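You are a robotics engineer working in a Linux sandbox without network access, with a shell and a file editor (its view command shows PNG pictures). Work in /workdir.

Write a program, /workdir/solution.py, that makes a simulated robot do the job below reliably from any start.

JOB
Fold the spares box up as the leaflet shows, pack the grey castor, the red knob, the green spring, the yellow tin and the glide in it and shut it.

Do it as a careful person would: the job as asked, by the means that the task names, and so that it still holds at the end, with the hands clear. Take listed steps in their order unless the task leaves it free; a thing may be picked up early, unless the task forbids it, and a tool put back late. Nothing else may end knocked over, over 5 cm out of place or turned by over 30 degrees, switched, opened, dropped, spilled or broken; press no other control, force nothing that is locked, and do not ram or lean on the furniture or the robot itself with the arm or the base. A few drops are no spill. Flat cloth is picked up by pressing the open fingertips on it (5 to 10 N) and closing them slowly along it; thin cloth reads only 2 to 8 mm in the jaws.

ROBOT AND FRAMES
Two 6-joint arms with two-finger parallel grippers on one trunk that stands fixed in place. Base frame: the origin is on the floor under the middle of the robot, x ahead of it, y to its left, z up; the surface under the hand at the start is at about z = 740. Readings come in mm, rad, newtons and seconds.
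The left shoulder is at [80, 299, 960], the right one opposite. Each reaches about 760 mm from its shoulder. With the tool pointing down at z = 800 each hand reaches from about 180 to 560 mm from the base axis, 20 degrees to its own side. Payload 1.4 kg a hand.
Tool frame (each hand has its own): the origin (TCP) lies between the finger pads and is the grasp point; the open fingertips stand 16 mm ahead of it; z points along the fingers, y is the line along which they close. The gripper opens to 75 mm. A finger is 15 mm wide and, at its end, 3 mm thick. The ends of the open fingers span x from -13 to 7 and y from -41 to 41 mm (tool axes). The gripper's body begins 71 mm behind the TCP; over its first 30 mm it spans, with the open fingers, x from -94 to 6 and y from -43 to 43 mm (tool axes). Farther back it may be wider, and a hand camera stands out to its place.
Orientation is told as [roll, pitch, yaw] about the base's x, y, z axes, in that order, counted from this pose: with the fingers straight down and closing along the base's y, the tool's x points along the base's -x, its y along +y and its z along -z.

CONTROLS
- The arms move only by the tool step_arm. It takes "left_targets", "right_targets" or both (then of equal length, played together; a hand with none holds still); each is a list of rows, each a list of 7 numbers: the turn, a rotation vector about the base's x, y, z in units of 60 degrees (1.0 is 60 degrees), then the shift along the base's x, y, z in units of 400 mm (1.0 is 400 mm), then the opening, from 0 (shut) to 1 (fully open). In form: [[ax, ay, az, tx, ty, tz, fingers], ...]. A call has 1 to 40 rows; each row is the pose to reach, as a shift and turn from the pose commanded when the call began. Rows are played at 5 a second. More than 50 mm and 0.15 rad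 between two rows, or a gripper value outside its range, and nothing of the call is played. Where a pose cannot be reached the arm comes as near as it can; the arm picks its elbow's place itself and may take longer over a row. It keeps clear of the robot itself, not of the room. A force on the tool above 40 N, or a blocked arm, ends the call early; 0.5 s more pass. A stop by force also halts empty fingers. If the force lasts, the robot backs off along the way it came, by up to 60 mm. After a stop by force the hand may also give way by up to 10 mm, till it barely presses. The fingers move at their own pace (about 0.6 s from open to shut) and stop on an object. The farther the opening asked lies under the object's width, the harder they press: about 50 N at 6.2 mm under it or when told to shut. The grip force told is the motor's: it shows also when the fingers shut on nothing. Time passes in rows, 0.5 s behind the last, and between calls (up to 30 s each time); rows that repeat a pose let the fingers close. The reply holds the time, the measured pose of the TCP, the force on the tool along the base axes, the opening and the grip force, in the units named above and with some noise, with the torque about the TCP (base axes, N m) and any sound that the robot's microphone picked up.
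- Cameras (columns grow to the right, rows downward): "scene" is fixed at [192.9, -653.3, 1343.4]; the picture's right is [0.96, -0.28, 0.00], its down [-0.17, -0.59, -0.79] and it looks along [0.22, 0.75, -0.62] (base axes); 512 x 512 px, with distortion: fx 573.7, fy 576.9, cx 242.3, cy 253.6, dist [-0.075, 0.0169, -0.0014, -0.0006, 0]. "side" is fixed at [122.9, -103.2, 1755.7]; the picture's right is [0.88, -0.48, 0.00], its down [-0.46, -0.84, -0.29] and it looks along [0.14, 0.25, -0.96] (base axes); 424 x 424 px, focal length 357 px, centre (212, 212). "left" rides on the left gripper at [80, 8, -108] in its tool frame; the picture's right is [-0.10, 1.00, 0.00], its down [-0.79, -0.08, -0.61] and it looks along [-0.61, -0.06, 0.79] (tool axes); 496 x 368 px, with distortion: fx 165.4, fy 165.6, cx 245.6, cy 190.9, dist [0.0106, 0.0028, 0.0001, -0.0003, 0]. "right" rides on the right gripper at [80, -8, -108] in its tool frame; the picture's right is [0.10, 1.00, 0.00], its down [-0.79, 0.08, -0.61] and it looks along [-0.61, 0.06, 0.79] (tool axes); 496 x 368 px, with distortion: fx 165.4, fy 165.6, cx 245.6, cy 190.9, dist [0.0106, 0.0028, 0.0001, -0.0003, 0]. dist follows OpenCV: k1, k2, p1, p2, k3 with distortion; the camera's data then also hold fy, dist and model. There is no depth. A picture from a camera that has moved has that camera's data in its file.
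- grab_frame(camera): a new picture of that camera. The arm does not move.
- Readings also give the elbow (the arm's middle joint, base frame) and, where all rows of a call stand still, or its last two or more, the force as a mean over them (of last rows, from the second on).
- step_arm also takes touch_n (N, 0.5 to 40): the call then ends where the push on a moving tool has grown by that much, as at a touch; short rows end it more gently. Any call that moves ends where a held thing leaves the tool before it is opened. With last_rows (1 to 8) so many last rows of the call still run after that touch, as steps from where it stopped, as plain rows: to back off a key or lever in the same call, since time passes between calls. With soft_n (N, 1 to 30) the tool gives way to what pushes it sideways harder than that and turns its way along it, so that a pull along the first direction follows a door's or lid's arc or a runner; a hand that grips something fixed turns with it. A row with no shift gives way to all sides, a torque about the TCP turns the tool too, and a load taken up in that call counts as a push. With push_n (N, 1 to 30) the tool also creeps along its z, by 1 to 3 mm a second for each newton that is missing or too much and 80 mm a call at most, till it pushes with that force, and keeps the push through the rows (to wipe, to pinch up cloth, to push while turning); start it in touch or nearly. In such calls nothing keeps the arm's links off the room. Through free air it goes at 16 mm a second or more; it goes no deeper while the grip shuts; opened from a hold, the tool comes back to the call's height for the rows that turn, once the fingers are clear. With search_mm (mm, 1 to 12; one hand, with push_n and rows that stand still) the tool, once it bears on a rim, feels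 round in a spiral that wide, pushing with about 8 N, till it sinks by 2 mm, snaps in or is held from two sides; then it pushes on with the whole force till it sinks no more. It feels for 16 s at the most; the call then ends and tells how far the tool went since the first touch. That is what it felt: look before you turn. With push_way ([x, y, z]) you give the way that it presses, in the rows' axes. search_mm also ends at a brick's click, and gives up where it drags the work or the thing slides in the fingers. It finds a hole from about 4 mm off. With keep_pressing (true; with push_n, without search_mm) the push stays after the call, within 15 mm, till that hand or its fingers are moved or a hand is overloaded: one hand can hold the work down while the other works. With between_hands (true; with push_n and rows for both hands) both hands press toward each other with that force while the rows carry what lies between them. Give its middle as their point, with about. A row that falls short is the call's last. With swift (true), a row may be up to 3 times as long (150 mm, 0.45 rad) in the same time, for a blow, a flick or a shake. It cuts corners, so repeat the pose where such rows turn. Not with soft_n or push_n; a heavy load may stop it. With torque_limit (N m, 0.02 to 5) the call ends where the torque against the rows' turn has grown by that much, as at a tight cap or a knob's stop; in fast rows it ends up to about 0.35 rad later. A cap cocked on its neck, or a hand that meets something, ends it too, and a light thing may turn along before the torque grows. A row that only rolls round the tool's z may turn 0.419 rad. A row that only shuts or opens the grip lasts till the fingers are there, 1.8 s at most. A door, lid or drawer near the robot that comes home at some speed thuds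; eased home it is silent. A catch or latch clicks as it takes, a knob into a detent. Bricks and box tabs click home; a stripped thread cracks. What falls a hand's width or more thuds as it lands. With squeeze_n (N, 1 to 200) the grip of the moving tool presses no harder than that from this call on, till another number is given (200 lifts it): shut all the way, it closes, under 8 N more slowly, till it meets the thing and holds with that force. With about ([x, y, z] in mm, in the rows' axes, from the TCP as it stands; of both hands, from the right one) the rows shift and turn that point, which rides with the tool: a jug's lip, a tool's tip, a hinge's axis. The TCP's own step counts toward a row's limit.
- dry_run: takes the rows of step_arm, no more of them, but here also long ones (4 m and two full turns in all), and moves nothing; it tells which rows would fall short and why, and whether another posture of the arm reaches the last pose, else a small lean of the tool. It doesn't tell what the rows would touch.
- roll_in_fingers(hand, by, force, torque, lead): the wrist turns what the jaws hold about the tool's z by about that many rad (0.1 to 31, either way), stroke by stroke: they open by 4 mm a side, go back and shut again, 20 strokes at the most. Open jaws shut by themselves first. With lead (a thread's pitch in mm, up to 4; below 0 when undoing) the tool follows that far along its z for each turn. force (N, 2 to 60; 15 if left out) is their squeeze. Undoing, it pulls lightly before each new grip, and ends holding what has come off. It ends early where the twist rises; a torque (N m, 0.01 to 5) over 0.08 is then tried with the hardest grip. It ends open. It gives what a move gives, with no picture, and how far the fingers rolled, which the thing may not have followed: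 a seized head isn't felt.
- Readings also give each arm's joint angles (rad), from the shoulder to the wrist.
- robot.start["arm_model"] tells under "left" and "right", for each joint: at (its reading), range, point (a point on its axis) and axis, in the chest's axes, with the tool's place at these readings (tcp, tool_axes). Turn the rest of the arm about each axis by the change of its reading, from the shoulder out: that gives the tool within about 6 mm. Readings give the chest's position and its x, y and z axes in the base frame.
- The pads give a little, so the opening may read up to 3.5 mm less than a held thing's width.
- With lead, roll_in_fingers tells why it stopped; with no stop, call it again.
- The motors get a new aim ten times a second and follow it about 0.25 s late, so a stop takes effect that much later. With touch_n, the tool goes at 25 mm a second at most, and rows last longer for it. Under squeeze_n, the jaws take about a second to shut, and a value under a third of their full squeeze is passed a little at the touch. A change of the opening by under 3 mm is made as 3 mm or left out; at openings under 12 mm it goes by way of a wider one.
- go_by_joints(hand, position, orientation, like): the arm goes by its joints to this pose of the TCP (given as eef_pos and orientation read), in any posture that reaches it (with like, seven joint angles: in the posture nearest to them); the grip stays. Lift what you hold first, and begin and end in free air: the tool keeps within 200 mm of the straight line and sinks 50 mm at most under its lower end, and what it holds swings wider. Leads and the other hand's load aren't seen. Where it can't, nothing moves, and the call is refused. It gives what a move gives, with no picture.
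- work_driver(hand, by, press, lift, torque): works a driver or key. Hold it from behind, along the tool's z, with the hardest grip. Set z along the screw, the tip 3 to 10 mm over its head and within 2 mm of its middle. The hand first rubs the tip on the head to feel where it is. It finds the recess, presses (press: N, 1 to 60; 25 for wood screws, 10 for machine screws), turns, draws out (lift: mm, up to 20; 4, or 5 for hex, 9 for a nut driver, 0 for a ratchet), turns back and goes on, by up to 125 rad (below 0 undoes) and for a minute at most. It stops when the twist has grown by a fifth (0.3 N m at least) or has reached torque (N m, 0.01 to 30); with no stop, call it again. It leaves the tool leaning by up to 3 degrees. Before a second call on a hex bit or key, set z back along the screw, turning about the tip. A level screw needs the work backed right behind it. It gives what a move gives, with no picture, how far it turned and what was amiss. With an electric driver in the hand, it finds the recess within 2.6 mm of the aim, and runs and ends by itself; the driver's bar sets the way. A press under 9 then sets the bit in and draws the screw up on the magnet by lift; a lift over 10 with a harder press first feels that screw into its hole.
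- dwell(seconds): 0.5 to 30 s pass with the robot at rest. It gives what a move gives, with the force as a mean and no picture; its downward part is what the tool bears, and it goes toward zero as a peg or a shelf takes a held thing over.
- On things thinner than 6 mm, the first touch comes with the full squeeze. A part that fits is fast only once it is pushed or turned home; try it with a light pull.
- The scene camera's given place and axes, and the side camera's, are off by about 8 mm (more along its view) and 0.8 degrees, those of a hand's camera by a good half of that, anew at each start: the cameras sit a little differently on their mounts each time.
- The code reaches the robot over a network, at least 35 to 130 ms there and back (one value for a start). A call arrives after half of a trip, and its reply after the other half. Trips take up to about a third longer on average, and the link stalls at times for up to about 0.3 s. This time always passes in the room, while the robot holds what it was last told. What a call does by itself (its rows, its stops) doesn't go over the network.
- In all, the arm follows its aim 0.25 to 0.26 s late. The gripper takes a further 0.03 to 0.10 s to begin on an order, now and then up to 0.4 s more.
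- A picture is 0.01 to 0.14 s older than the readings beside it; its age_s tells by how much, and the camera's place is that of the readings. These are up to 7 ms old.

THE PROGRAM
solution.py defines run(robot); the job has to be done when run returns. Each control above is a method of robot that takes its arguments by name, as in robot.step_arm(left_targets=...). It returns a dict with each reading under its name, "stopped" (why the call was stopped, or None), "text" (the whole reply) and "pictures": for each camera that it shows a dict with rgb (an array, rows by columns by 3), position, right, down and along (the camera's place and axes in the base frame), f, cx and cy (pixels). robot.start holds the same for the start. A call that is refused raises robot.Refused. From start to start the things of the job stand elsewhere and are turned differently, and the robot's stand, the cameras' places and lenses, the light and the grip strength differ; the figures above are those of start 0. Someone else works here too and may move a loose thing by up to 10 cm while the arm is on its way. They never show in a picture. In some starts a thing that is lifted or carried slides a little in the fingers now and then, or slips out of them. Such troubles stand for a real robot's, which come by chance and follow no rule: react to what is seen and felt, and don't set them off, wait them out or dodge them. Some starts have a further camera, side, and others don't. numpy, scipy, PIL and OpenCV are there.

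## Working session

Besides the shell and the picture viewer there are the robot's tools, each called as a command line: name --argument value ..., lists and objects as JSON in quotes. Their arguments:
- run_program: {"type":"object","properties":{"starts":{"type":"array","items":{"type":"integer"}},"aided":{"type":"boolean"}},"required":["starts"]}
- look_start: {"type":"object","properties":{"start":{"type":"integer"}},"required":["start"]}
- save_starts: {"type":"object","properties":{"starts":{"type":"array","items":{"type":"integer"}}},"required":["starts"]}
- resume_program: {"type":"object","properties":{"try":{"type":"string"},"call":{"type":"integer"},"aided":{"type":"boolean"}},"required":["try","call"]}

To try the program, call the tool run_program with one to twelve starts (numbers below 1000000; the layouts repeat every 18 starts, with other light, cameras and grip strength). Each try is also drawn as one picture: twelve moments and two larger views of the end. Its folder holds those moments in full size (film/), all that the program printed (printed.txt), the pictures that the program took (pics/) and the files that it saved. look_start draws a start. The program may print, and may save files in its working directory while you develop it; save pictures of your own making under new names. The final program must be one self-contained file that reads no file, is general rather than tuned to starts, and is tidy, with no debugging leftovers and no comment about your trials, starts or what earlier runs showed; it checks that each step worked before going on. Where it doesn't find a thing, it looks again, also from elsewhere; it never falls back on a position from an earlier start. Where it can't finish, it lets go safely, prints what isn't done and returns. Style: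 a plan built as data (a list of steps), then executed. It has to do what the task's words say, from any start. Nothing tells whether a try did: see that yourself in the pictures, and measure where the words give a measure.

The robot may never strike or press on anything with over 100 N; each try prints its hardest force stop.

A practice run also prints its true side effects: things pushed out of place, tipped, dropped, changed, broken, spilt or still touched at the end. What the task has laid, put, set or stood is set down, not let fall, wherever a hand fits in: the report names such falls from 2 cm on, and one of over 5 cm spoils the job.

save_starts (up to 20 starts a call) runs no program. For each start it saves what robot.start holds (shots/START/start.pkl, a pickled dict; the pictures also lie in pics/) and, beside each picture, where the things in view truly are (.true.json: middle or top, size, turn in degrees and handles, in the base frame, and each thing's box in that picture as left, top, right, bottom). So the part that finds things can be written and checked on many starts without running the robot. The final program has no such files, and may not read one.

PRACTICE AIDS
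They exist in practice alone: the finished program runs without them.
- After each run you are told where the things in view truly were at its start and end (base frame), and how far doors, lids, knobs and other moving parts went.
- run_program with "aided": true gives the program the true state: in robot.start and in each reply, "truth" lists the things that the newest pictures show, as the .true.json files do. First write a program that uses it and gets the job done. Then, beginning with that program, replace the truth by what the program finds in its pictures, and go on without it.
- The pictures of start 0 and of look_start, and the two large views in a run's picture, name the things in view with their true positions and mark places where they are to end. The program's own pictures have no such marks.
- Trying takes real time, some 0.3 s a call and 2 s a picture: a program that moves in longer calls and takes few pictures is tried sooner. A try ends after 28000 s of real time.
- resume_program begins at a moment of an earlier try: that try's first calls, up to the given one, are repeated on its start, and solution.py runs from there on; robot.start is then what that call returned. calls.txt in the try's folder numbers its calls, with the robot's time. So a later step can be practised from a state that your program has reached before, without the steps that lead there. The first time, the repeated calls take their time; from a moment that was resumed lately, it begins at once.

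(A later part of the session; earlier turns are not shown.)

```bash
cd /workdir; cat src/a_base.py src/b_arm.py
```

```text
"""Folds the spares box as its leaflet shows, packs the five spares and shuts it.

Lengths are mm, forces N, angles of creases degrees. The box frame has its origin on the table
under the middle of the base, x towards a side wall and y towards the lid.
"""
import contextlib
import copy
import functools
import itertools
import re
from dataclasses import dataclass, field, replace

import cv2
import numpy as np
from scipy.sparse.csgraph import dijkstra
from scipy.spatial.transform import Rotation

TABLE = 740.0
UP = np.array([0.0, 0.0, 1.0])
rad = np.radians


class Trouble(Exception):
    """A step did not go as planned."""


class NoRoom(Trouble):
    """No way was found for the hands to do something."""


# ---------------------------------------------------------------- geometry

def spin(axis, angle):
    """Rotation(s) about the x (0), y (1) or z (2) axis."""
    c, s = np.cos(angle), np.sin(angle)
    i, j = (axis + 1) % 3, (axis + 2) % 3
    R = np.zeros(np.shape(angle) + (3, 3))
    R[..., axis, axis] = 1
    R[..., i, i], R[..., i, j], R[..., j, i], R[..., j, j] = c, -s, s, c
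    return R


def turn(vector):
    return cv2.Rodrigues(np.array(vector, float))[0]


def rotvec(R):
    return Rotation.from_matrix(R).as_rotvec()


def vec(x, y, z):
    return np.stack(np.broadcast_arrays(x, y, z), -1).astype(float)


def times(R, v):
    v = np.asarray(v, float)
    return v @ R.T if R.ndim == 2 else (R @ v[..., None])[..., 0]


def rigid(R=np.eye(3), p=(0, 0, 0)):
    T = np.zeros(np.broadcast_shapes(R.shape[:-2], np.shape(p)[:-1]) + (4, 4))
    T[..., :3, :3], T[..., :3, 3], T[..., 3, 3] = R, p, 1
    return T


def shift(x, y, z):
    return rigid(p=vec(x, y, z))


def apply(T, points):
    return times(T[..., :3, :3], points) + T[..., :3, 3]


def inverse(T):
    R = np.swapaxes(T[..., :3, :3], -1, -2)
    return rigid(R, -times(R, T[..., :3, 3]))


def nudge(x):
    return rigid(turn(x[3:6]), x[:3])


def gap(A, B):
    """Distance and angle between two poses."""
    return np.linalg.norm(B[:3, 3] - A[:3, 3]), np.linalg.norm(rotvec(B[:3, :3] @ A[:3, :3].T))


def blend(A, B, u):
    R = turn(u * rotvec(B[:3, :3] @ A[:3, :3].T)) @ A[:3, :3]
    return rigid(R, A[:3, 3] + u * (B[:3, 3] - A[:3, 3]))


def flat_pose(x, y, yaw):
    return rigid(spin(2, yaw), vec(x, y, TABLE))


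def moved(planes, T):
    """The planes (outward normal, offset) of a convex solid after a rigid motion."""
    normals = planes[:, :3] @ T[:3, :3].T
    return np.hstack([normals, planes[:, 3:] + normals @ T[:3, 3:]])


def beyond(points, planes):
    """For each plane, how far the points lie outside it."""
    planes = planes.astype(points.dtype)
    return (planes[:, :3] @ points.reshape(-1, 3).T - planes[:, 3:]).reshape(len(planes), *points.shape[:-1])


def solid_distance(points, planes):
    return beyond(points, planes).max(0)


def capped(vector, length):
    return vector / max(np.linalg.norm(vector) / length, 1)


def grid(*axes):
    return np.array(list(itertools.product(*axes)), float)


# ---------------------------------------------------------------- the blank

HALF = 1.5   # half the thickness of the card
WALL = 53.0  # from the crease at a wall's foot to the one at its top


@dataclass
class Panel:
    """A convex piece of card; it lies `way` from its crease, which is `offset` from the origin."""
    parent: str
    way: tuple
    offset: float
    corners: np.ndarray

    def __post_init__(self):
        V = np.array(self.corners, float)
        if np.sum(V[:, 0] * np.roll(V[:, 1], -1) - V[:, 1] * np.roll(V[:, 0], -1)) < 0:
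            V = V[::-1]
        self.corners = V
        sides = np.roll(V, -1, 0) - V
        lengths = np.hypot(*sides.T)
        sides = sides / lengths[:, None]
        normals = vec(sides[:, 1], -sides[:, 0], 0)
        self.planes = np.vstack([[0, 0, 1, HALF], [0, 0, -1, HALF],
                                 np.c_[normals, np.sum(normals[:, :2] * V, 1)]])
        self.edge_points = np.array([[*(a + d * t), z, *d, 0] for a, d, n in zip(V, sides, lengths)
                                     for t in np.arange(min(5, n / 2), n - 1, 6) for z in (HALF, -HALF)])
        self.width = (V @ self.way).max() - self.offset
        self.length = np.ptp(V @ self.way[::-1])


def make_panels():
    def band(x0, y0, x1, y1):
        return [(x0, y0), (x1, y1), (-x1, y1), (-x0, y0)]

    panels = {'base': Panel('', (0, 0), 0, band(96.6, -76.5, 96.6, 76.5)),
              'front': Panel('base', (0, -1), 76.5, band(96.6, -76.5, 96.6, -129.5)),
              'top': Panel('front', (0, -1), 129.5, band(93.8, -129.5, 93.8, -136.6)),
              'inner': Panel('top', (0, -1), 136.6, band(93.8, -136.6, 90.9, -189.2)),
              'back': Panel('base', (0, 1), 76.5, band(96.6, 76.5, 96.6, 129.5)),
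              'lid': Panel('back', (0, 1), 129.5, band(92.9, 129.5, 92.9, 273.4)),
              'flap': Panel('lid', (0, 1), 272.5, band(87.2, 273.4, 75.4, 317.2))}
    tab = np.array([(36, -189.2), (36, -192.1), (68, -192.1), (68, -189.2)])
    side = np.array([(96.6, -73.3), (149.8, -73.3), (149.8, 73.3), (96.6, 73.3)])
    ear = np.array([(99.5, 73.3), (147.9, 73.3), (147.9, 113.9), (138, 133.7), (99.5, 133.7)])
    wing = np.array([(92.9, 135.5), (107, 141.3), (122, 157.7), (137, 185.3), (137, 248.7), (92.9, 266.2)])
    for s, name in ((1, 'right '), (-1, 'left ')):
        panels[name + 'tab'] = Panel('inner', (0, -1), 189.2, tab * [s, 1])
        panels[name + 'side'] = Panel('base', (s, 0), 96.6, side * [s, 1])
        panels[name + 'back ear'] = Panel(name + 'side', (0, 1), 73.3, ear * [s, 1])
        panels[name + 'front ear'] = Panel(name + 'side', (0, -1), 73.3, ear * [s, -1])
        panels[name + 'wing'] = Panel('lid', (s, 0), 92, wing * [s, 1])
    return panels


PANELS = make_panels()
CREASES = [name for name in PANELS if name != 'base' and not name.endswith('tab')]
SIDES, WINGS = ('right side', 'left side'), ('right wing', 'left wing')
FRONT_EARS, BACK_EARS = ('right front ear', 'left front ear'), ('right back ear', 'left back ear')
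EARS = BACK_EARS + FRONT_EARS
FRONT = ('front', 'top', 'inner')


def panel_frames(folds):
    """For each panel, the map from the flat blank (z = 0 in mid card) to the box frame."""
    frames = {'base': shift(0, 0, HALF)}
    for name, panel in list(PANELS.items())[1:]:
        x, y = panel.way
        hinge = vec(x, y, 0) * panel.offset
        R = turn(vec(y, -x, 0) * rad(folds.get(name, 0.0)))
        frames[name] = frames[panel.parent] @ rigid(R, hinge - R @ hinge)
    return frames


def crease_frame(name):
    """On the flat blank: origin on the panel's crease, x along the panel, z up."""
    x = vec(*PANELS[name].way, 0)
    return rigid(np.c_[x, np.cross(UP, x), UP], x * PANELS[name].offset)


def rest_after(fold):
    """The angle that a crease springs back to."""
    return max(0.0, 0.59 * (fold - 15.5), fold - 69)


def crease_moment(name, angle, rest):
    """N mm to hold a crease, which now rests at `rest`, at this angle."""
    farthest = min(max(rest, 0) / 0.59 + 15.5, max(rest, 0) + 69)
    share = np.clip((angle - rest) / (farthest - rest), 0, 1)
    ears = np.interp(angle, [130, 150], [0, 230]) if name.endswith('side') else 0  # their roots meet the walls
    share *= 0.5 if name in ('top', 'inner') else 1
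    return PANELS[name].length * (1.5 + 0.0116 * max(angle, farthest)) * share + ears


def card_distance(points, name, frame):
    """Distance of points from a panel."""
    out = np.maximum(beyond(points, moved(PANELS[name].planes, frame)), 0)
    return np.sqrt((out[0] + out[1]) ** 2 + out[2:].max(0) ** 2)
from a_base import *
# ---------------------------------------------------------------- the arms

DOWN = np.diag([-1.0, 1.0, -1.0])
LOWEST = np.array([-2.583, -1.536, 0.38, -1.536, 0.035, -2.059])
HIGHEST = np.array([3.019, 2.059, 3.054, 1.536, 3.107, 2.059])
STIFFNESS = np.array([75, 72, 75, 21, 18, 15.0])      # N m / rad of the servos
DRAG = np.array([3.5, 10, 7, 5, 6, 6]) * 1e-3         # rad by which friction makes a joint trail
FLEX = np.array([1, 1.2, 0.5, 5, 7, 3]) * 1e-3        # rad / N m that the encoders do not see
PLAY = np.array([2.6, 0.6, 0, 0, 1, 0.7]) * 1e-3      # rad of backlash
LINK_WEIGHTS = np.array([0, 1.4, 1, 0.45, 0.4, 0.75]) * 9.81
TIP = np.array([0, 0, 16.0])
OPEN = 75.0


def chain(side, q):
    """Points on the six joint axes, the axes, and the tool's pose. side: 1 left, -1 right."""
    q = np.moveaxis(q, -1, 0)
    A0 = spin(2, q[0])
    A1 = A0 @ spin(1, q[1])
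    A2 = A1 @ spin(1, q[2] - np.pi / 2)
    A3 = A2 @ spin(1, q[3] - np.pi / 2)
    A4 = A3 @ spin(0, np.pi / 2 - q[4])
    A5 = A4 @ spin(2, -q[5])
    steps = [0 * A0[..., 0] + [60, -300, 960], A0 @ [20, 0, 0], A1 @ [0, 0, 264], A2 @ [245, 0, 60],
             A3 @ [0, 0, -74], 0 * A0[..., 0], A5 @ [-44, 0, -166.3]]
    mirror = np.array([1, -side, 1])
    points = np.cumsum(np.stack(steps, -2), -2) * mirror
    axes = np.stack([A0[..., 2], A0[..., 1], A0[..., 1], A0[..., 1], -A3[..., 0], -A4[..., 2]], -2)
    R = A5 @ DOWN * np.outer(mirror, mirror)
    return points[..., :6, :], axes * mirror * -side, rigid(R, points[..., 6, :])


def joints_of(side, T):
    """Joint angles for tool pose(s); beyond its reach the elbow comes out over-stretched."""
    mirror = np.array([1, -side, 1])
    M = T[..., :3, :3] * np.outer(mirror, mirror) @ DOWN
    wrist = T[..., :3, 3] * mirror + M @ [44, 0, 166.3] - [60, -300, 960]
    q0 = np.arctan2(wrist[..., 1], wrist[..., 0])
    N = spin(2, -q0) @ M
    pitch = np.arctan2(N[..., 0, 2], N[..., 2, 2])
    out = np.hypot(wrist[..., 0], wrist[..., 1]) - 20 + 74 * np.sin(pitch)
    up = wrist[..., 2] + 74 * np.cos(pitch)
    upper, fore = 264.0, np.hypot(245, 60)
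    cosine = (out ** 2 + up ** 2 - upper ** 2 - fore ** 2) / (2 * upper * fore)
    bend = np.arccos(np.clip(cosine, -1, 1))
    q1 = np.arctan2(out, up) - np.arctan2(fore * np.sin(bend), upper + fore * np.cos(bend))
    q2 = bend + np.arctan2(60, 245) - np.maximum(cosine - 1, 0)
    return np.stack([q0, q1, q2, pitch - q1 - q2 + np.pi, np.arccos(np.clip(-N[..., 1, 2], -1, 1)),
                     -np.arctan2(N[..., 1, 0], N[..., 1, 1])], -1)


def joint_room(q):
    return np.minimum(q - LOWEST, HIGHEST - q).min(-1)


def hand(yaw, lean_x=0.0, lean_y=0.0):
    """Tool orientation: fingers down, turned by yaw, then their tips swung towards +x and +y."""
    return spin(1, -rad(lean_x)) @ spin(0, rad(lean_y)) @ spin(2, rad(yaw)) @ DOWN


def place(R, point, at=TIP):
    """The tool pose with orientation R that has the tool's point `at` at `point`."""
    return rigid(R, np.asarray(point, float) - times(R, at))


def rows_to(A, B):
    """The poses of the fewest rows that lead from one pose to another."""
    distance, angle = gap(A, B)
    n = int(max(distance / 48, angle / 0.145)) + 1
    return [blend(A, B, k / n) for k in range(1, n + 1)]


class Arm:
    """Turns true poses and wanted forces into rows for a soft arm with calibration errors.

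    The calibration holds six joint offsets, the camera's mount and the pose of the arm's foot.
    """

    def __init__(self, name, reply, calibration):
        self.name, self.side = name, 1 if name == 'left' else -1
        self.calibration = calibration
        self.heading = np.zeros(6)
        self.at, self.load, self.bulk, self.mishaps = TIP, None, 0.0, []
        self.home = place(hand(15 * self.side), [290, 400 * self.side, 930])
        self.read(reply)
        self.opening, self.aim = OPEN, self.told
        self.restart()

    def read(self, reply):
        R = Rotation.from_euler('xyz', reply[self.name + '_orientation']).as_matrix() @ DOWN
        self.told = rigid(R, reply[self.name + '_eef_pos'])
        self.force = np.array(reply[self.name + '_force'], float)
        self.width = float(reply[self.name + '_width'])

    def restart(self):
        """Drop the queued rows and plan on from where the tool is."""
        self.rows, self.push, self.last_row = [], np.zeros(6), self.aim
        self.plan = self.pose()
        self.q = self.joints(self.plan)

    def foot(self, calibration):
        centre = np.array([60, 300 * self.side, 960.0])
        R = turn(calibration[15:18])
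        return rigid(R, centre + calibration[12:15] - R @ centre)

    def joints(self, T):
        return joints_of(self.side, inverse(self.foot(self.calibration)) @ T)

    def yielding(self, q, push, at):
        """What the joints give unseen under weight and push, and the torques of the push."""
        P, Z, T = chain(self.side, q)
        lever = apply(T, at)[..., None, :] - P
        torque = np.sum(np.cross(Z, lever) * push[..., None, :3] + Z * push[..., None, 3:], -1) * 1e-3
        centres = (P + P[..., [0, 2, 3, 4, 4, 5], :]) / 2
        centres[..., 5, :] += 70 * Z[..., 5, :]
        carried = np.triu(np.ones((6, 6))) * LINK_WEIGHTS
        moment = carried @ centres - P * carried.sum(1)[:, None]
        weight = (moment[..., 0] * Z[..., 1] - moment[..., 1] * Z[..., 0]) * 1e-3
        return FLEX * (weight - torque) - PLAY * np.clip(self.heading + torque / 0.3, -1, 1), torque

    def aim_joints(self, q, push, at):
        give, torque = self.yielding(q, push, at)
        return q - self.calibration[:6] - give + torque / STIFFNESS

    def softness(self, T, at=TIP):
        """The matrix of how far (mm / N) a point of the tool gives way."""
        P, Z, tool = chain(self.side, self.joints(T))
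        speed = np.cross(Z, apply(tool, at)[..., None, :] - P)
        return np.swapaxes(speed, -1, -2) @ (speed / STIFFNESS[:, None]) * 1e-3

    def firmest(self, T, at=TIP):
        """The hardest press downwards that does not take the aim so far off that the arm counts as blocked."""
        return np.minimum(19, 88 / np.linalg.norm(self.softness(T, at)[..., 2], axis=-1))

    def bent_joints(self):
        q = joints_of(self.side, self.told)
        return q + self.yielding(q, self.push, self.at)[0]

    def pose(self, calibration=None, bent=None):
        """Where the tool truly is."""
        calibration = self.calibration if calibration is None else calibration
        bent = self.bent_joints() if bent is None else bent
        return self.foot(calibration) @ chain(self.side, bent + calibration[:6])[2]

    def lag(self):
        return apply(self.plan, self.at) - apply(self.pose(), self.at)

    def force_for(self, offset):
        """The force by which the aim has to change to move the tool's point so far, rather too little than too much."""
        return np.linalg.solve(self.softness(self.plan, self.at) + 0.3 * np.eye(3), offset)

    def add(self, q, push):
        self.heading = np.clip(self.heading + 3 * (q - self.q) / DRAG, -1, 1)
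        aim = self.aim_joints(q, push, self.at) + DRAG * self.heading
        T = chain(self.side, np.clip(aim, LOWEST - 0.025, HIGHEST + 0.025))[2]
        self.rows += [(row, self.opening) for row in rows_to(self.last_row, T)]
        self.last_row, self.q = T, q

    def go(self, T, push=(), opening=None, at=None, step=30.0):
        """Queue a straight move of the tool's point `at`, ending with this force and torque there."""
        push = np.r_[push, np.zeros(6 - len(push))]
        self.opening = self.opening if opening is None else opening
        self.at = self.at if at is None else at
        point = rigid(p=self.at)
        distance, angle = gap(self.plan @ point, T @ point)
        n = int(max(distance / step, angle / 0.12, np.linalg.norm((push - self.push)[:3]) / 4.5)) + 1
        for u in np.arange(1, n + 1) / n:
            pose = blend(self.plan @ point, T @ point, u) @ inverse(point)
            self.add(self.joints(pose), self.push + u * (push - self.push))
        self.plan, self.push = T, push
        return self

    def swing(self, path):
        """Queue a free move through these joint angles."""
        self.push = np.zeros(6)
        for q in path:
            self.add(q, self.push)
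        self.plan = self.foot(self.calibration) @ chain(self.side, self.q)[2]
        return self

    def wait(self, rows=1, opening=None):
        self.opening = self.opening if opening is None else opening
        self.rows += [(self.last_row, self.opening)] * rows
        return self

    def targets(self):
        return [[*rotvec(T[:3, :3] @ self.aim[:3, :3].T) / rad(60), *(T[:3, 3] - self.aim[:3, 3]) / 400, opening / OPEN]
                for T, opening in self.rows[:40]]

    def played(self, count, short=(0, 0)):
        """Take rows off the queue, the last of which fell short by this distance and angle."""
        before, last = [self.aim, *[T for T, _ in self.rows]][count - 1:count + 1]
        self.aim = blend(last, before, min(1, np.max(np.divide(short, np.maximum(gap(before, last), (1, 0.02))))))
        self.rows = self.rows[count:]

    def rise(self, height):
        return self.go(self.plan).go(shift(0, 0, height) @ self.plan)


def beads(a, b, n):
    return np.linspace(a, b, n)


def finger_beads():
    """Spheres (x, y, z, radius) that fill one shut finger, from its tip up."""
    rows = []
    for depth, n in ((2, 2), (11, 3), (23, 4), (38, 5), (56, 5), (74, 5)):
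        taper = np.interp(np.linspace(0, 1, n), [0, 0.35, 1], [0.3 if depth > 30 else 0.12, 0.28, 0.12])
        radius = (3.5 + depth * taper) / 2
        x = np.linspace(7 - radius[0], -8 - 1.08 * depth + radius[-1], n)
        rows.append(np.c_[x, radius, np.full(n, 16 - depth), radius])
    return np.vstack(rows)


FINGER = finger_beads()
BODY = np.vstack([beads((-10, -29, -86, 23), (-76, -26, -86, 23), 3), beads((-10, 29, -86, 23), (-76, 26, -86, 23), 3),
                  beads((-44, 0, -115, 33), (-44, 0, -175, 33), 3), beads((10, 0, -125, 14), (86, 0, -116, 20), 4)])
HAND = 2 * len(FINGER) + len(BODY)
TIP_BEADS = np.flatnonzero(np.tile(FINGER[:, 2] > 0, 2))
PAD_BEADS = np.flatnonzero(np.tile(FINGER[:, 2] > -45, 2))
RADII = np.r_[FINGER[:, 3], FINGER[:, 3], BODY[:, 3], [36] * 2, [38] * 5, [42, 48, 52], [50, 46, 44, 44]]


def arm_beads(side, q, opening):
    """Centres of the spheres (RADII) that fill fingers, hand, wrist and arm."""
    P, Z, T = chain(side, q)
    finger = FINGER[:, :3] + vec(0, np.asarray(opening)[..., None] / 2, 0)
    tool = np.concatenate([finger, finger * [1, -1, 1], np.broadcast_to(BODY[:, :3], finger.shape[:-2] + (len(BODY), 3))], -2)
    shoulder, elbow, fore, wrist = (P[..., k:k + 1, :] for k in (1, 2, 3, 4))
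    forward = Z[..., 4:5, :] * side
    return np.concatenate([tool @ np.swapaxes(T[..., :3, :3], -1, -2) + T[..., None, :3, 3],
                           wrist + forward * [[45], [70]], wrist + (fore - wrist) * [[0.55], [1]],
                           fore + (elbow - fore) * np.linspace(0.15, 1, 6)[:, None],
                           elbow + (shoulder - elbow) * np.linspace(0.18, 0.72, 4)[:, None]], -2)
```

```bash
cd /workdir; cat src/c_sight.py 
```

```text
from b_arm import *
# ---------------------------------------------------------------- seeing the card

MOUNT = {'left': rigid(turn([-0.4967, -0.5469, 1.6024]), [79.8, 7.7, -107.7]),
         'right': rigid(turn([-0.5342, -0.4843, 1.4156]), [79.8, -7.7, -107.7])}
OPEN_TIPS = np.array([[6, -40, 16.5], [6, 40, 16.5]])


class Lens:
    """A picture with its camera model."""

    def __init__(self, picture, gains, arm):
        self.arm, self.bent, self.hidden = arm, None, None
        self.image = (picture['rgb'] * gains).astype(np.float32)
        self.size = np.array(self.image.shape[1::-1])
        self.focal = np.array([picture['f'], picture.get('fy', picture['f'])])
        self.centre = np.array([picture['cx'], picture['cy']])
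        self.dist = np.array(picture.get('dist', np.zeros(5)), float)
        U, _, V = np.linalg.svd(np.c_[picture['right'], picture['down'], picture['along']])
        self.pose = rigid(U @ V, picture['position'])

    def warp(self, n):
        x, y = n[..., 0], n[..., 1]
        r = np.minimum(x * x + y * y, 6.0)
        k1, k2, p1, p2, k3 = self.dist
        gain = 1 + r * (k1 + r * (k2 + r * k3))
        return np.stack([x * gain + 2 * p1 * x * y + p2 * (r + 2 * x * x),
                         y * gain + p1 * (r + 2 * y * y) + 2 * p2 * x * y], -1)

    def pixels(self, points):
        return self.warp(points[..., :2] / np.maximum(points[..., 2:], 1.0)) * self.focal + self.centre

    def rays(self, pixels):
        n = warped = (np.asarray(pixels, float) - self.centre) / self.focal
        for _ in range(5):
            n = n + warped - self.warp(n)
        return vec(n[..., 0], n[..., 1], 1)

    def shows(self, points, border=6):
        pixels = self.pixels(points)
        inside = (pixels > border).all(-1) & (pixels < self.size - 1 - border).all(-1)
        return (points[..., 2] > 25) & inside & (sample(self.hidden, pixels) < 0.01)

    def hide(self, centres, radii, solid):
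        """Mark the part of the picture that these spheres and this convex solid cover."""
        pixels = np.stack(np.meshgrid(*[np.arange(1.5, n, 4) for n in self.size]), -1)
        rays, centres = self.rays(pixels).reshape(-1, 3), apply(inverse(self.pose), centres)
        distance = np.linalg.norm(centres, axis=1)
        radii, apart = radii + 2 + 0.03 * distance, distance > radii + 32
        covered = rays @ centres[apart].T > np.outer(np.linalg.norm(rays, axis=1), np.sqrt((distance ** 2 - radii ** 2)[apart]))
        covered = covered.any(1) | (hit(moved(solid, inverse(self.pose)), rays) < np.inf)
        self.hidden = cv2.resize(np.float32(covered.reshape(pixels.shape[:2])), tuple(self.size))


def white_balance(picture):
    """Gains that take out a hand camera's colour cast, judged by the gripper's grey body."""
    grey = picture['rgb'][290:360, 200:300].mean((0, 1))
    return np.array([1.035, 1.02, 0.965]) * grey.mean() / grey


def sample(image, pixels):
    flat = pixels.astype(np.float32).reshape(len(pixels), -1, 2)
    values = cv2.remap(image, flat[..., 0], flat[..., 1], cv2.INTER_LINEAR, borderMode=cv2.BORDER_REPLICATE)
    return values.reshape(pixels.shape[:-1] + image.shape[2:])


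def warmth(rgb):
    return (rgb[..., 0] - rgb[..., 2]) / (rgb[..., 0] + rgb[..., 2] + 10)


def hit(planes, rays):
    """Depth at which rays from the origin enter a convex solid."""
    slope = planes[:, :3] @ rays.T
    t = planes[:, 3:] / np.where(abs(slope) < 1e-9, 1e-9, slope)
    enter, leave = np.where(slope < 0, t, -np.inf).max(0), np.where(slope >= 0, t, np.inf).min(0)
    return np.where((enter < leave) & (enter > 0), enter, np.inf)


def cast(frames, rays):
    """Depth of the first panel on each ray; frames map the panels to the camera."""
    return np.min([hit(moved(PANELS[name].planes, T), rays) for name, T in frames.items()], 0)


EDGE_POINTS = np.vstack([panel.edge_points for panel in PANELS.values()])
EDGE_OWNER = np.repeat(np.arange(len(PANELS)), [len(panel.edge_points) for panel in PANELS.values()])


def edge_points(frames, index=slice(None), ahead=0.0):
    T = np.array(list(frames.values()))[EDGE_OWNER[index]]
    return apply(T, EDGE_POINTS[index, :3] + ahead * EDGE_POINTS[index, 3:])


def silhouette(lens, frames, every=1):
    """The edge points on the card's outline in a picture: their numbers, pixels and outward normals."""
    points = edge_points(frames)
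    pixels = lens.pixels(points)
    along = lens.pixels(edge_points(frames, ahead=1.0)) - pixels
    length = np.hypot(*along.T)
    index = np.flatnonzero(lens.shows(points) & (length * points[:, 2] / lens.focal[0] > 0.25))[::every]
    pixels, normals = pixels[index], along[index, ::-1] * [1, -1] / length[index, None]
    card = np.array([cast(frames, lens.rays(pixels + normals * k)) < np.inf for k in (-5, -2.5, -0.15, 0.15, 2.5, 5)])
    outward, inward = card[:3].all(0) & ~card[3:].any(0), card[3:].all(0) & ~card[:3].any(0)
    normals[inward] *= -1
    keep = outward | inward
    return index[keep], pixels[keep], normals[keep]


def find_edges(image, pixels, normals, span):
    """How far along each normal the card ends against the table, and whether it was seen to."""
    span = span[:, None]
    reach = np.ceil(span.max())
    k = np.arange(-reach - 3, reach + 4.0)
    lines = pixels[:, None] + normals[:, None] * k[:, None]
    colour = np.mean([sample(image, lines + normals[:, None, ::-1] * [-j, j]) for j in (-1.2, 0, 1.2)], 0)
    u = colour[..., 0] - colour[..., 2]
    fall = (u[:, :-4] + 1.5 * u[:, 1:-3] - 1.5 * u[:, 3:-1] - u[:, 4:]) / 2.5
    inner, outer, here, k = colour[:, :-6], colour[:, 6:], fall[:, 1:-1], k[3:-3]
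    good = ((here >= fall[:, :-2]) & (here > fall[:, 2:]) & (here > 12) & (abs(k) <= span) & (warmth(inner) > 0.09)
            & (warmth(outer) < np.minimum(warmth(inner) - 0.12, 0.08)))
    score = good * np.minimum(here, 45) * np.exp(-0.7 * (k / span) ** 2)
    best = score.argmax(1)
    a, b, c = (fall[np.arange(len(pixels)), best + j] for j in range(3))
    return k[best] + np.clip(0.5 * (a - c) / np.minimum(a - 2 * b + c, -1e-6), -0.5, 0.5), score.max(1) > 0


def find_fingertip(grey, pixel, r=14):
    """The pixel of the dark fingertip near this one, if it stands against an even background."""
    u, v = pixel.astype(int)
    patch = grey[v - r:v + r + 8, u - r:u + r + 1]
    light, dark = np.median(patch[:r // 2]), np.percentile(patch[-8:], 15)
    if light < 1.5 * dark + 10:
        return None
    count, labels = cv2.connectedComponents((patch < (light + dark) / 2).astype(np.uint8))
    finger = (labels == np.bincount(labels[-1], minlength=count)[1:].argmax() + 1).astype(np.uint8)
    top = np.flatnonzero(finger.any(1))[0]
    near = cv2.dilate(finger, np.ones((5, 5)))
    ring = (cv2.dilate(near, np.ones((5, 5))) > near)[:top + 8]
    core = cv2.erode(finger, np.ones((3, 3)))[top + 4:top + 9] > 0
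    if not 4 < top < len(patch) - 9 or not core.any():
        return None
    around = patch[:top + 8][ring]
    light = np.median(around)
    if around.std() > 0.08 * light:
        return None
    cover = np.clip((light - patch) / (light - np.median(patch[top + 4:top + 9][core])), 0, 1) * near
    widths = cover.sum(1)
    row = np.interp(2.0, np.maximum.accumulate(widths[:top + 6]), np.arange(top + 6))
    middles = cover @ np.arange(2 * r + 1) / np.maximum(widths, 1e-6)
    return np.array([u - r + np.interp(row + np.arange(2, 6), np.arange(len(patch)), middles).mean(), v - r + row])


def slopes(function, x, index):
    """Jacobian of a function with respect to some entries of x."""
    value = function(x)
    J = np.zeros((len(value), len(x)))
    for i in index:
        J[:, i] = (function(x + 1e-5 * (np.arange(len(x)) == i)) - value) / 1e-5
    return J


class Belief:
    """Kalman filter for the box's place, its creases, both arms' calibration and one picture's jitter."""

    PLACE = np.arange(3)
    FOLDS = np.arange(3, 3 + len(CREASES))
    ARM = {'left': FOLDS[-1] + 1 + np.arange(18), 'right': FOLDS[-1] + 19 + np.arange(18)}
    JITTER = FOLDS[-1] + 37 + np.arange(6)

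    def __init__(self):
        self.x = np.zeros(self.JITTER[-1] + 1)
        self.P = np.eye(len(self.x)) * 0.2 ** 2
        self.tips = {name: ([], []) for name in self.ARM}
        for side, index in zip((1, -1), self.ARM.values()):
            self.expect(index, [0, -0.011, 0.012] + [0] * 9 + [2, 0, -2, 0, -0.014, 0],
                        [0.01, 0.012, 0.015, 0.04, 0.03, 0.05, 4, 4, 5] + [0.008] * 3 + [3, 4, 4, 0.008, 0.008, 0.003])
            (points, axes, tool), tie = chain(side, np.array([0, 0.3, 1.5, 1.3, 1.57, 0])), np.eye(len(self.x))
            tie[np.ix_(index[12:15], index[3:6])] = np.cross(axes, points - tool[:3, 3])[3:].T  # the wrist errs about the TCP
            self.P = tie @ self.P @ tie.T

    def box(self, x=None):
        return flat_pose(*(self.x if x is None else x)[self.PLACE])

    def folds(self, x=None):
        return dict(zip(CREASES, (self.x if x is None else x)[self.FOLDS]))

    def expect(self, index, value, deviation):
        self.x[index] = value
        self.P[index, :] = self.P[:, index] = 0
        self.P[index, index] = np.square(deviation)

    def expect_folds(self, folds, deviation):
        self.expect(self.FOLDS[[CREASES.index(name) for name in folds]], list(folds.values()), deviation)

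    def loosen(self, mm):
        """Allow for the box having been nudged, and its bent creases with it."""
        bent = self.FOLDS[abs(self.x[self.FOLDS]) > 3]
        self.P[self.PLACE, self.PLACE] += np.square([mm, mm, mm / 120])
        self.P[bent, bent] = np.maximum(self.P[bent, bent], min(0.4 * mm, 4) ** 2)

    def camera(self, lens, x):
        arm, calibration = lens.arm, x[self.ARM[lens.arm.name]]
        return arm.pose(calibration, lens.bent) @ MOUNT[arm.name] @ nudge(calibration[6:12]) @ nudge(x[self.JITTER])

    def see_fingertips(self, lens):
        """Correct a camera's mount by the open fingertips, where an earlier picture shows them alike."""
        index = self.ARM[lens.arm.name][6:12]
        for tip, sightings in zip(OPEN_TIPS, self.tips[lens.arm.name]):
            def pixel(x):
                return lens.pixels(apply(inverse(MOUNT[lens.arm.name] @ nudge(x[index])), tip))

            seen = find_fingertip(lens.image.mean(2), pixel(0 * self.x))
            if seen is None:
                continue
            sightings.append(seen)
            J, error = slopes(pixel, self.x, index), seen - pixel(self.x)
            S = J @ self.P @ J.T + 0.25 * np.eye(2)
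            if error @ np.linalg.solve(S, error) < 14 and any(np.linalg.norm(seen - old) < 1 for old in sightings[:-1]):
                gain = self.P @ J.T @ np.linalg.inv(S)
                self.x, self.P = self.x + gain @ error, self.P - gain @ S @ gain.T

    def see_card(self, lens):
        """Fit the card's outline to a picture; returns the share of it that was found, and the camera's pose."""
        self.expect(self.JITTER, 0, [0.7] * 3 + [0.002] * 3)
        x, C, W, share = self.x.copy(), self.P, np.linalg.inv(self.P), 0.8

        def view(x):
            return inverse(self.camera(lens, x)) @ self.box(x)

        for round_ in range(7):
            V, frames = view(x), panel_frames(self.folds(x))
            index, pixels, normals = silhouette(lens, {name: V @ T for name, T in frames.items()})
            if len(index) < 8:
                break

            def across(V, points):
                return np.sum(lens.pixels(apply(V, points)) * normals, 1)

            points = edge_points(frames, index)
            J = (slopes(lambda x: across(view(x), points), x, np.r_[self.PLACE, self.ARM[lens.arm.name], self.JITTER])
                 + slopes(lambda x: across(V, edge_points(panel_frames(self.folds(x)), index)), x, self.FOLDS))
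            doubt = np.maximum(np.sum(J @ self.P * J, 1) * 0.36 ** round_, np.sum(J @ C * J, 1))
            span = np.clip(2.5 * np.sqrt(doubt), 3, 28)
            offset, found = find_edges(lens.image, pixels, normals, span)
            J, offset, span, change = J[found], offset[found], span[found], np.zeros(len(x))
            for k in (2, 3, 5):
                scale = np.maximum(span / k, 0.6)
                weight = 0.2 / scale ** 2 / (1 + ((offset - J @ change) / scale) ** 2) ** 1.5
                H = W + J.T @ (J * weight[:, None])
                change = np.linalg.solve(H, J.T @ (weight * offset) - W @ (x - self.x))
            x, C = x + change, np.linalg.inv(H)
            tolerance = np.maximum(1.2, 1.8 * lens.focal[0] / apply(V, points[found])[:, 2])
            share = (np.sum(abs(offset - J @ change) < tolerance) + 8) / (len(index) + 10)
        self.x, self.P, pose = x, (C + C.T) / 2, self.camera(lens, x)
        self.x[self.JITTER] = 0
        return share, pose

    def fitted(self, lenses):
        """A copy fitted to these pictures, loosened first if that helps: the share found, the copy, the cameras' poses."""
        fits = []
        for slack in (0, 8):
            belief = copy.deepcopy(self)
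            belief.loosen(slack)
            shares, poses = zip(*map(belief.see_card, lenses))
            fits.append(((np.mean(shares) + min(shares)) / 2 - slack / 120, belief, poses))
            if fits[-1][0] > 0.75:
                break
        return max(fits, key=lambda fit: fit[0])
```

```bash
cd /workdir; cat src/d_plan.py
```

```text
from c_sight import *
# ---------------------------------------------------------------- choosing and making moves

SHELF = np.array([[1, 0, 0, 170], [0, 1, 0, 436], [0, -1, 0, 436], [0, 0, 1, 853], [0, 0, -1, -790.0]])
SHOULDER = 62  # radius of an arm's foot on the shelf
UNLIMITED = 200
SHORT_ROW = re.compile(r'(left|right) hand out of reach[^:]*: row (\d+)(?:.*?short by ([\d.]+) mm and ([\d.]+) rad)?')


@dataclass
class Move:
    """A waypoint of a stroke. Pose, push and point hold one entry for each option of the stroke."""
    pose: np.ndarray
    opening: float = 0.0
    force: np.ndarray = (0.0, 0.0, 0.0)
    torque: np.ndarray = (0.0, 0.0, 0.0)
    at: np.ndarray = (0.0, 0.0, 16.0)
    folds: dict = field(default_factory=dict)   # creases that the stroke has bent by then
    touches: tuple = ()                         # panels or spares that the pads may touch
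    box: np.ndarray = None                      # where the stroke has dragged the box by then
    grip: float = 0.0                           # how far under `opening` the jaws are asked to go
    step: float = 30.0
    pause: int = 0
    cost: np.ndarray = 0.0                      # how little each option is liked

    def push(self):
        return np.concatenate(np.broadcast_arrays(self.force, self.torque), -1).astype(float)


@dataclass
class Stroke:
    """The ways to do one thing: rows of options, and an arm's moves for such rows."""
    options: np.ndarray
    moves: callable
    mismatch: callable = None  # of a hold: how badly each row suits the working hand's option


def penalty(margin):
    return np.where(margin > 0, np.exp(-np.maximum(margin, 0)), np.inf)


def arm_gap(one, many):
    """Least distance of one arm's beads from each set of the other's."""
    one, many = (np.float32(points - [350, 0, 850]) for points in (one, many))
    square = (many * many).sum(-1)[..., None] + (one * one).sum(-1) - 2 * many @ one.T
    return (np.sqrt(np.maximum(square, 0)) - np.float32(RADII[:, None] + RADII)).min((1, 2))


class Hands:
    """Both arms, what is known of the table, and moves that keep clear of it."""

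    def __init__(self, robot):
        self.robot, self.belief = robot, Belief()
        self.arms = [Arm(name, robot.start, self.belief.x[Belief.ARM[name]]) for name in ('left', 'right')]
        self.gains = {arm: white_balance(robot.start['pictures'][arm.name]) for arm in self.arms}
        self.spares, self.packed, self.obstacles, self.clicks = {}, [], [], 0
        self.sights = {arm: Lens(robot.start['pictures'][arm.name], 1, arm) for arm in self.arms}
        for arm, lens in self.sights.items():
            lens.pose = arm.plan @ MOUNT[arm.name]
            lens.hide(self.shapes(arm, arm.q, 0)[0], RADII, SHELF)
            self.belief.see_fingertips(lens)

    def other(self, arm):
        return self.arms[arm is self.arms[0]]

    def call(self, control, **arguments):
        return getattr(self.robot, control)(**arguments)

    def play(self, **options):
        """Play the queued rows of both arms together, and go on past harmless hitches."""
        hitches = 0
        while any(arm.rows for arm in self.arms):
            trouble, harm = self.play_some(options)
            hitches += harm
            if hitches >= 1:
                for arm in self.arms:
                    arm.restart()
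                raise Trouble(f'a move was cut short: {trouble}')

    def play_some(self, options):
        """One call of step_arm; returns what cut it short, if anything did, and how bad that is, from 0 to 1."""
        busy = [arm for arm in self.arms if arm.rows]
        for arm in busy:
            arm.rows[:1] = [(T, arm.rows[0][1]) for T in rows_to(arm.aim, arm.rows[0][0])]
        count = max(len(arm.rows) for arm in busy)
        try:
            reply = self.call('step_arm', **{arm.name + '_targets': arm.wait(count - len(arm.rows)).targets() for arm in busy},
                              **options)
        except self.robot.Refused as refusal:
            return refusal, 1
        self.clicks += reply['text'].count('click')
        stop, shorts = reply['stopped'] or '', SHORT_ROW.findall(reply['text'])
        last = min(count, 40, *map(int, re.findall(r'in row (\d+)', stop)), *[int(short[1]) for short in shorts])
        shorts = {name: (float(mm or 30), float(angle or 0.1)) for name, _, mm, angle in shorts}
        for arm in self.arms:
            arm.read(reply)
            if stop:
                arm.aim, arm.rows = arm.told, arm.wait(1).rows[last - 1 if arm in busy else 0:]
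            elif arm in busy:
                arm.played(last, shorts.get(arm.name, (0, 0)))
        if stop:
            return stop, 0.25 if 'left the tool' in stop and not any(arm.load for arm in self.arms) else 1
        return 'out of reach', sum(0.05 + mm / 100 + angle for mm, angle in shorts.values())

    def level(self):
        """Let the arm with fewer queued rows wait for the other."""
        for arm in self.arms:
            arm.wait(max(len(self.other(arm).rows) - len(arm.rows), 0))

    def picture(self, arm):
        lens = Lens(self.call('grab_frame', camera=arm.name)['pictures'][arm.name], self.gains[arm], arm)
        arm.told = lens.pose @ inverse(MOUNT[arm.name])
        lens.bent = arm.bent_joints()
        if arm.width > OPEN - 1:
            self.belief.see_fingertips(lens)
        lens.pose = self.belief.camera(lens, self.belief.x)
        bodies = [self.shapes(each, each.joints(each.pose()), each.width)[0] for each in self.arms]
        lens.hide(np.vstack(bodies), np.tile(RADII, 2), SHELF)
        return lens

    def adopt(self, lenses, share, belief, poses, least=0.45):
        """Take over a fit if it found enough of the card's outline; says whether it did."""
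        if share >= least:
            self.belief = belief
            for lens, pose in zip(lenses, poses):
                lens.pose = pose
            for arm in self.arms:
                arm.calibration = belief.x[Belief.ARM[arm.name]]
        return share >= least

    def fit(self, lenses):
        return self.adopt(lenses, *self.belief.fitted(lenses))

    def look(self, arm):
        """Correct the belief by a picture; only an outline that is nowhere near it is a trouble."""
        lens = self.picture(arm)
        fit = self.belief.fitted([lens])
        if not self.adopt([lens], *fit) and fit[0] < 0.3:
            raise Trouble('the box is not where it was')

    def shapes(self, arm, q, opening, push=np.zeros(6), at=TIP):
        """Beads of the arm as it stands, beads as its controller sees it, and the room left to its joints.

        A posture in which something has gone wrong counts as tight, so that the next try takes another.
        """
        aim, foot = arm.aim_joints(q, push, at), arm.foot(arm.calibration)
        driven = joints_of(arm.side, foot @ chain(arm.side, aim + arm.calibration[:6])[2])
        room = [joint_room(aim), joint_room(driven), *[0.01 + 0.4 * np.linalg.norm(q - bad, axis=-1) for bad in arm.mishaps]]
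        return apply(foot, arm_beads(arm.side, q, opening)), arm_beads(arm.side, aim, opening), np.min(room, 0)

    def margins(self, shapes, folds={}, touches=(), box=None, bulk=0.0):
        """Clearances, each in units of what is comfortable; `bulk` is how far a load stands out from the fingertips."""
        real, aimed, room = shapes
        tips, pads = np.zeros((2, len(RADII)), np.float32)
        tips[TIP_BEADS] = pads[PAD_BEADS] = 999
        radii = RADII + bulk * (tips > 0)
        card, things = np.full((2,) + real.shape[:-1], 999, np.float32)
        local = np.float32(apply(inverse(self.belief.box() if box is None else box), real))
        for name, frame in panel_frames(self.belief.folds() | folds).items():
            card = np.minimum(card, card_distance(local, name, frame) + pads * (name in touches))
        for name, spare in self.spares.items():
            if spare.pose is not None:
                things = np.minimum(things, spare.distance(real) + pads * (name in touches))
        for planes in self.obstacles:
            things = np.minimum(things, (solid_distance(real, planes) - RADII - 6) / 2 + RADII)
        body = np.minimum(solid_distance(real, SHELF), solid_distance(aimed, SHELF))
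        body[..., :HAND] = np.minimum(body, np.hypot(aimed[..., 0] - 66, abs(aimed[..., 1]) - 300) - SHOULDER)[..., :HAND]
        clearances = [(card - 1, 5), (things - 1, 5), (real[..., 2] - TABLE + tips * (bulk == 0), 3), (body - 2, 5)]
        return np.stack([room / 0.06] + [(d - radii).min(-1) / unit for d, unit in clearances], -1)

    def rate(self, arm, moves):
        """The options of a stroke that can be made: their numbers, their costs and their beads at each move."""
        count = max(len(move.pose) for move in moves)
        joints = [np.broadcast_to(arm.joints(move.pose), (count, 6)) for move in moves]
        keep = np.flatnonzero(joint_room(np.array(joints)).min(0) > -0.05)
        cost, shapes = np.zeros((len(keep), 5)), []
        for move, q in zip(moves, joints):
            if not len(keep):
                break
            push, at = np.broadcast_to(move.push(), (count, 6)), np.broadcast_to(move.at, (count, 3))
            shape = self.shapes(arm, q[keep], move.opening, push[keep], at[keep])
            cost = np.maximum(cost, penalty(self.margins(shape, move.folds, move.touches, move.box)))
            good = np.isfinite(cost).all(1)
            keep, cost, shapes = keep[good], cost[good], [s[:, good] for s in shapes + [np.array(shape[:2])]]
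        return keep, cost.sum(1) + np.broadcast_to(sum(move.cost for move in moves), count)[keep], np.array(shapes)

    def present(self, arm):
        return self.shapes(arm, arm.q, arm.width, arm.push, arm.at)

    def choose(self, stroke, hold=None, arms=None):
        """The least cost of a stroke, its arm and option, and the other arm's option for holding meanwhile."""
        best, choice = np.inf, None
        for arm in arms or self.arms:
            moves = stroke.moves(arm, stroke.options)
            keep, cost, shapes = self.rate(arm, moves)
            if not len(keep):
                continue
            if hold is None:
                if arms and self.other(arm).push.any():
                    beside = self.present(self.other(arm))
                    cost += penalty((np.min([arm_gap(beside[k], shape[k]) for shape in shapes for k in (0, 1)], 0) - 5) / 8)
                if cost.min() < best:
                    best, choice = cost.min(), (arm, stroke.options[keep[cost.argmin()]], None)
                continue
            holding = hold.moves(self.other(arm), hold.options)
            holding += [replace(holding[-1], folds=move.folds, cost=0) for move in moves if move.folds]
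            held, held_cost, held_shapes = self.rate(self.other(arm), holding)
            for i in np.argsort(cost)[:200 * bool(len(held))]:
                total = cost[i] + held_cost + hold.mismatch(hold.options[held], stroke.options[keep[i]])
                crowding = np.zeros(len(held))
                for shape in shapes[::-1, :, i]:
                    for k in (0, 1):
                        j = np.flatnonzero(total + crowding < best)
                        crowding[j] = np.maximum(crowding[j], penalty((arm_gap(shape[k], held_shapes[-1, k, j]) - 5) / 8))
                j = np.argmin(total + crowding)
                if total[j] + crowding[j] < best:
                    best, choice = total[j] + crowding[j], (arm, stroke.options[keep[i]], hold.options[held[j]])
        return best, choice

    def clearances(self, arm, q, opening):
        """The margins of an arm in free air, and last its margin from the other arm."""
        other = self.other(arm)
        beside, shapes = self.present(other), self.shapes(arm, q, opening)
        apart = np.minimum(arm_gap(beside[0], shapes[0]), arm_gap(beside[1], shapes[1]))
        return np.c_[self.margins(shapes, bulk=arm.bulk), (apart - (5 if other.push.any() else 25)) / 8]

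    def route(self, arm, goal, opening):
        """The legs, in joint angles, of a free way to a pose, or None; the opening changes after the first leg."""
        margins = functools.partial(self.clearances, arm)

        def toll(q, room):
            height = chain(arm.side, q)[2][:, 2, 3] - TABLE
            return 0.1 + np.exp(-np.clip(room / 3, -2, None)).sum(1) + height / 500 * (arm.load is not None)

        start, end = arm.joints(np.array([arm.plan, goal]))
        first, last = margins(start[None], arm.width)[0], margins(end[None], opening)[0]
        allowed = np.minimum(0, np.minimum(first, np.r_[last[:-1], 0]) - 0.3)
        spread = grid((230, 330, 450), np.array([0, 130, 260, 400]) * arm.side, (830, 900, 970))
        vias = [[arm.home], *[place(T[:3, :3], spread) for T in (arm.plan, goal)],
                *[shift([0, 0, 0, -60], np.array([0, 0, 80, 0]) * arm.side, [45, 110, 30, 30]) @ T for T in (arm.plan, goal)]]
        vias = np.vstack([(start + end) / 2, arm.joints(np.vstack(vias))])
        nodes = np.vstack([start, end, vias[(margins(vias, opening) >= allowed).all(1)]])
        rows = np.ceil(np.max(abs(nodes[:, None] - nodes) / [0.06, 0.07, 0.09, 0.11, 0.11, 0.13], -1) + 1e-6)
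        tolls = toll(nodes, margins(nodes, opening))
        cost, legs = rows * np.minimum(tolls[:, None], tolls) + 0.2, {}
        cost[0, 1] = np.inf
        while True:
            before, way = dijkstra(cost, indices=0, return_predecessors=True)[1], [1]
            if before[1] < 0:
                return None
            while way[0]:
                way.insert(0, before[way[0]])
            if all(leg in legs for leg in zip(way, way[1:])):
                return [legs[leg] for leg in zip(way, way[1:])]
            for i, j in zip(way, way[1:]):
                if (i, j) not in legs:
                    legs[i, j] = q = np.linspace(nodes[i], nodes[j], int(rows[i, j]) + 1)[1:]
                    room = margins(q, opening if i else arm.width)
                    cost[i, j] = toll(q, room).sum() + 0.2 if (room >= allowed).all() else np.inf

    def travel(self, arm, goal, opening=None, ask=True):
        """Queue a move through free air; the other arm makes way if it has to."""
        opening, other = arm.opening if opening is None else opening, self.other(arm)
        legs = self.route(arm, goal, opening)
        if legs is None and ask and not other.push.any():
            self.travel(other, other.home, ask=False)
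            self.play()
            legs = self.route(arm, goal, opening)
        if legs is None:
            raise Trouble(f'no free way for the {arm.name} arm')
        arm.swing(legs[0])
        arm.opening = opening
        return arm.swing(np.vstack(legs[1:]))

    def park(self, arm):
        if gap(arm.plan, arm.home)[0] > 25:
            self.travel(arm, arm.home)
            self.play()

    def follow(self, arm, moves, holder=None):
        """Queue a stroke; the hand that holds the work leans against its sideways push."""
        for move in moves:
            arm.go(move.pose, move.push(), max(move.opening - move.grip, 0), np.array(move.at), move.step)
            arm.wait(move.pause)
            if holder:
                holder.wait(max(0, len(arm.rows) - len(holder.rows) - 1))
                holder.go(holder.plan, np.r_[-0.45 * move.push()[:2], holder.push[2]])
```

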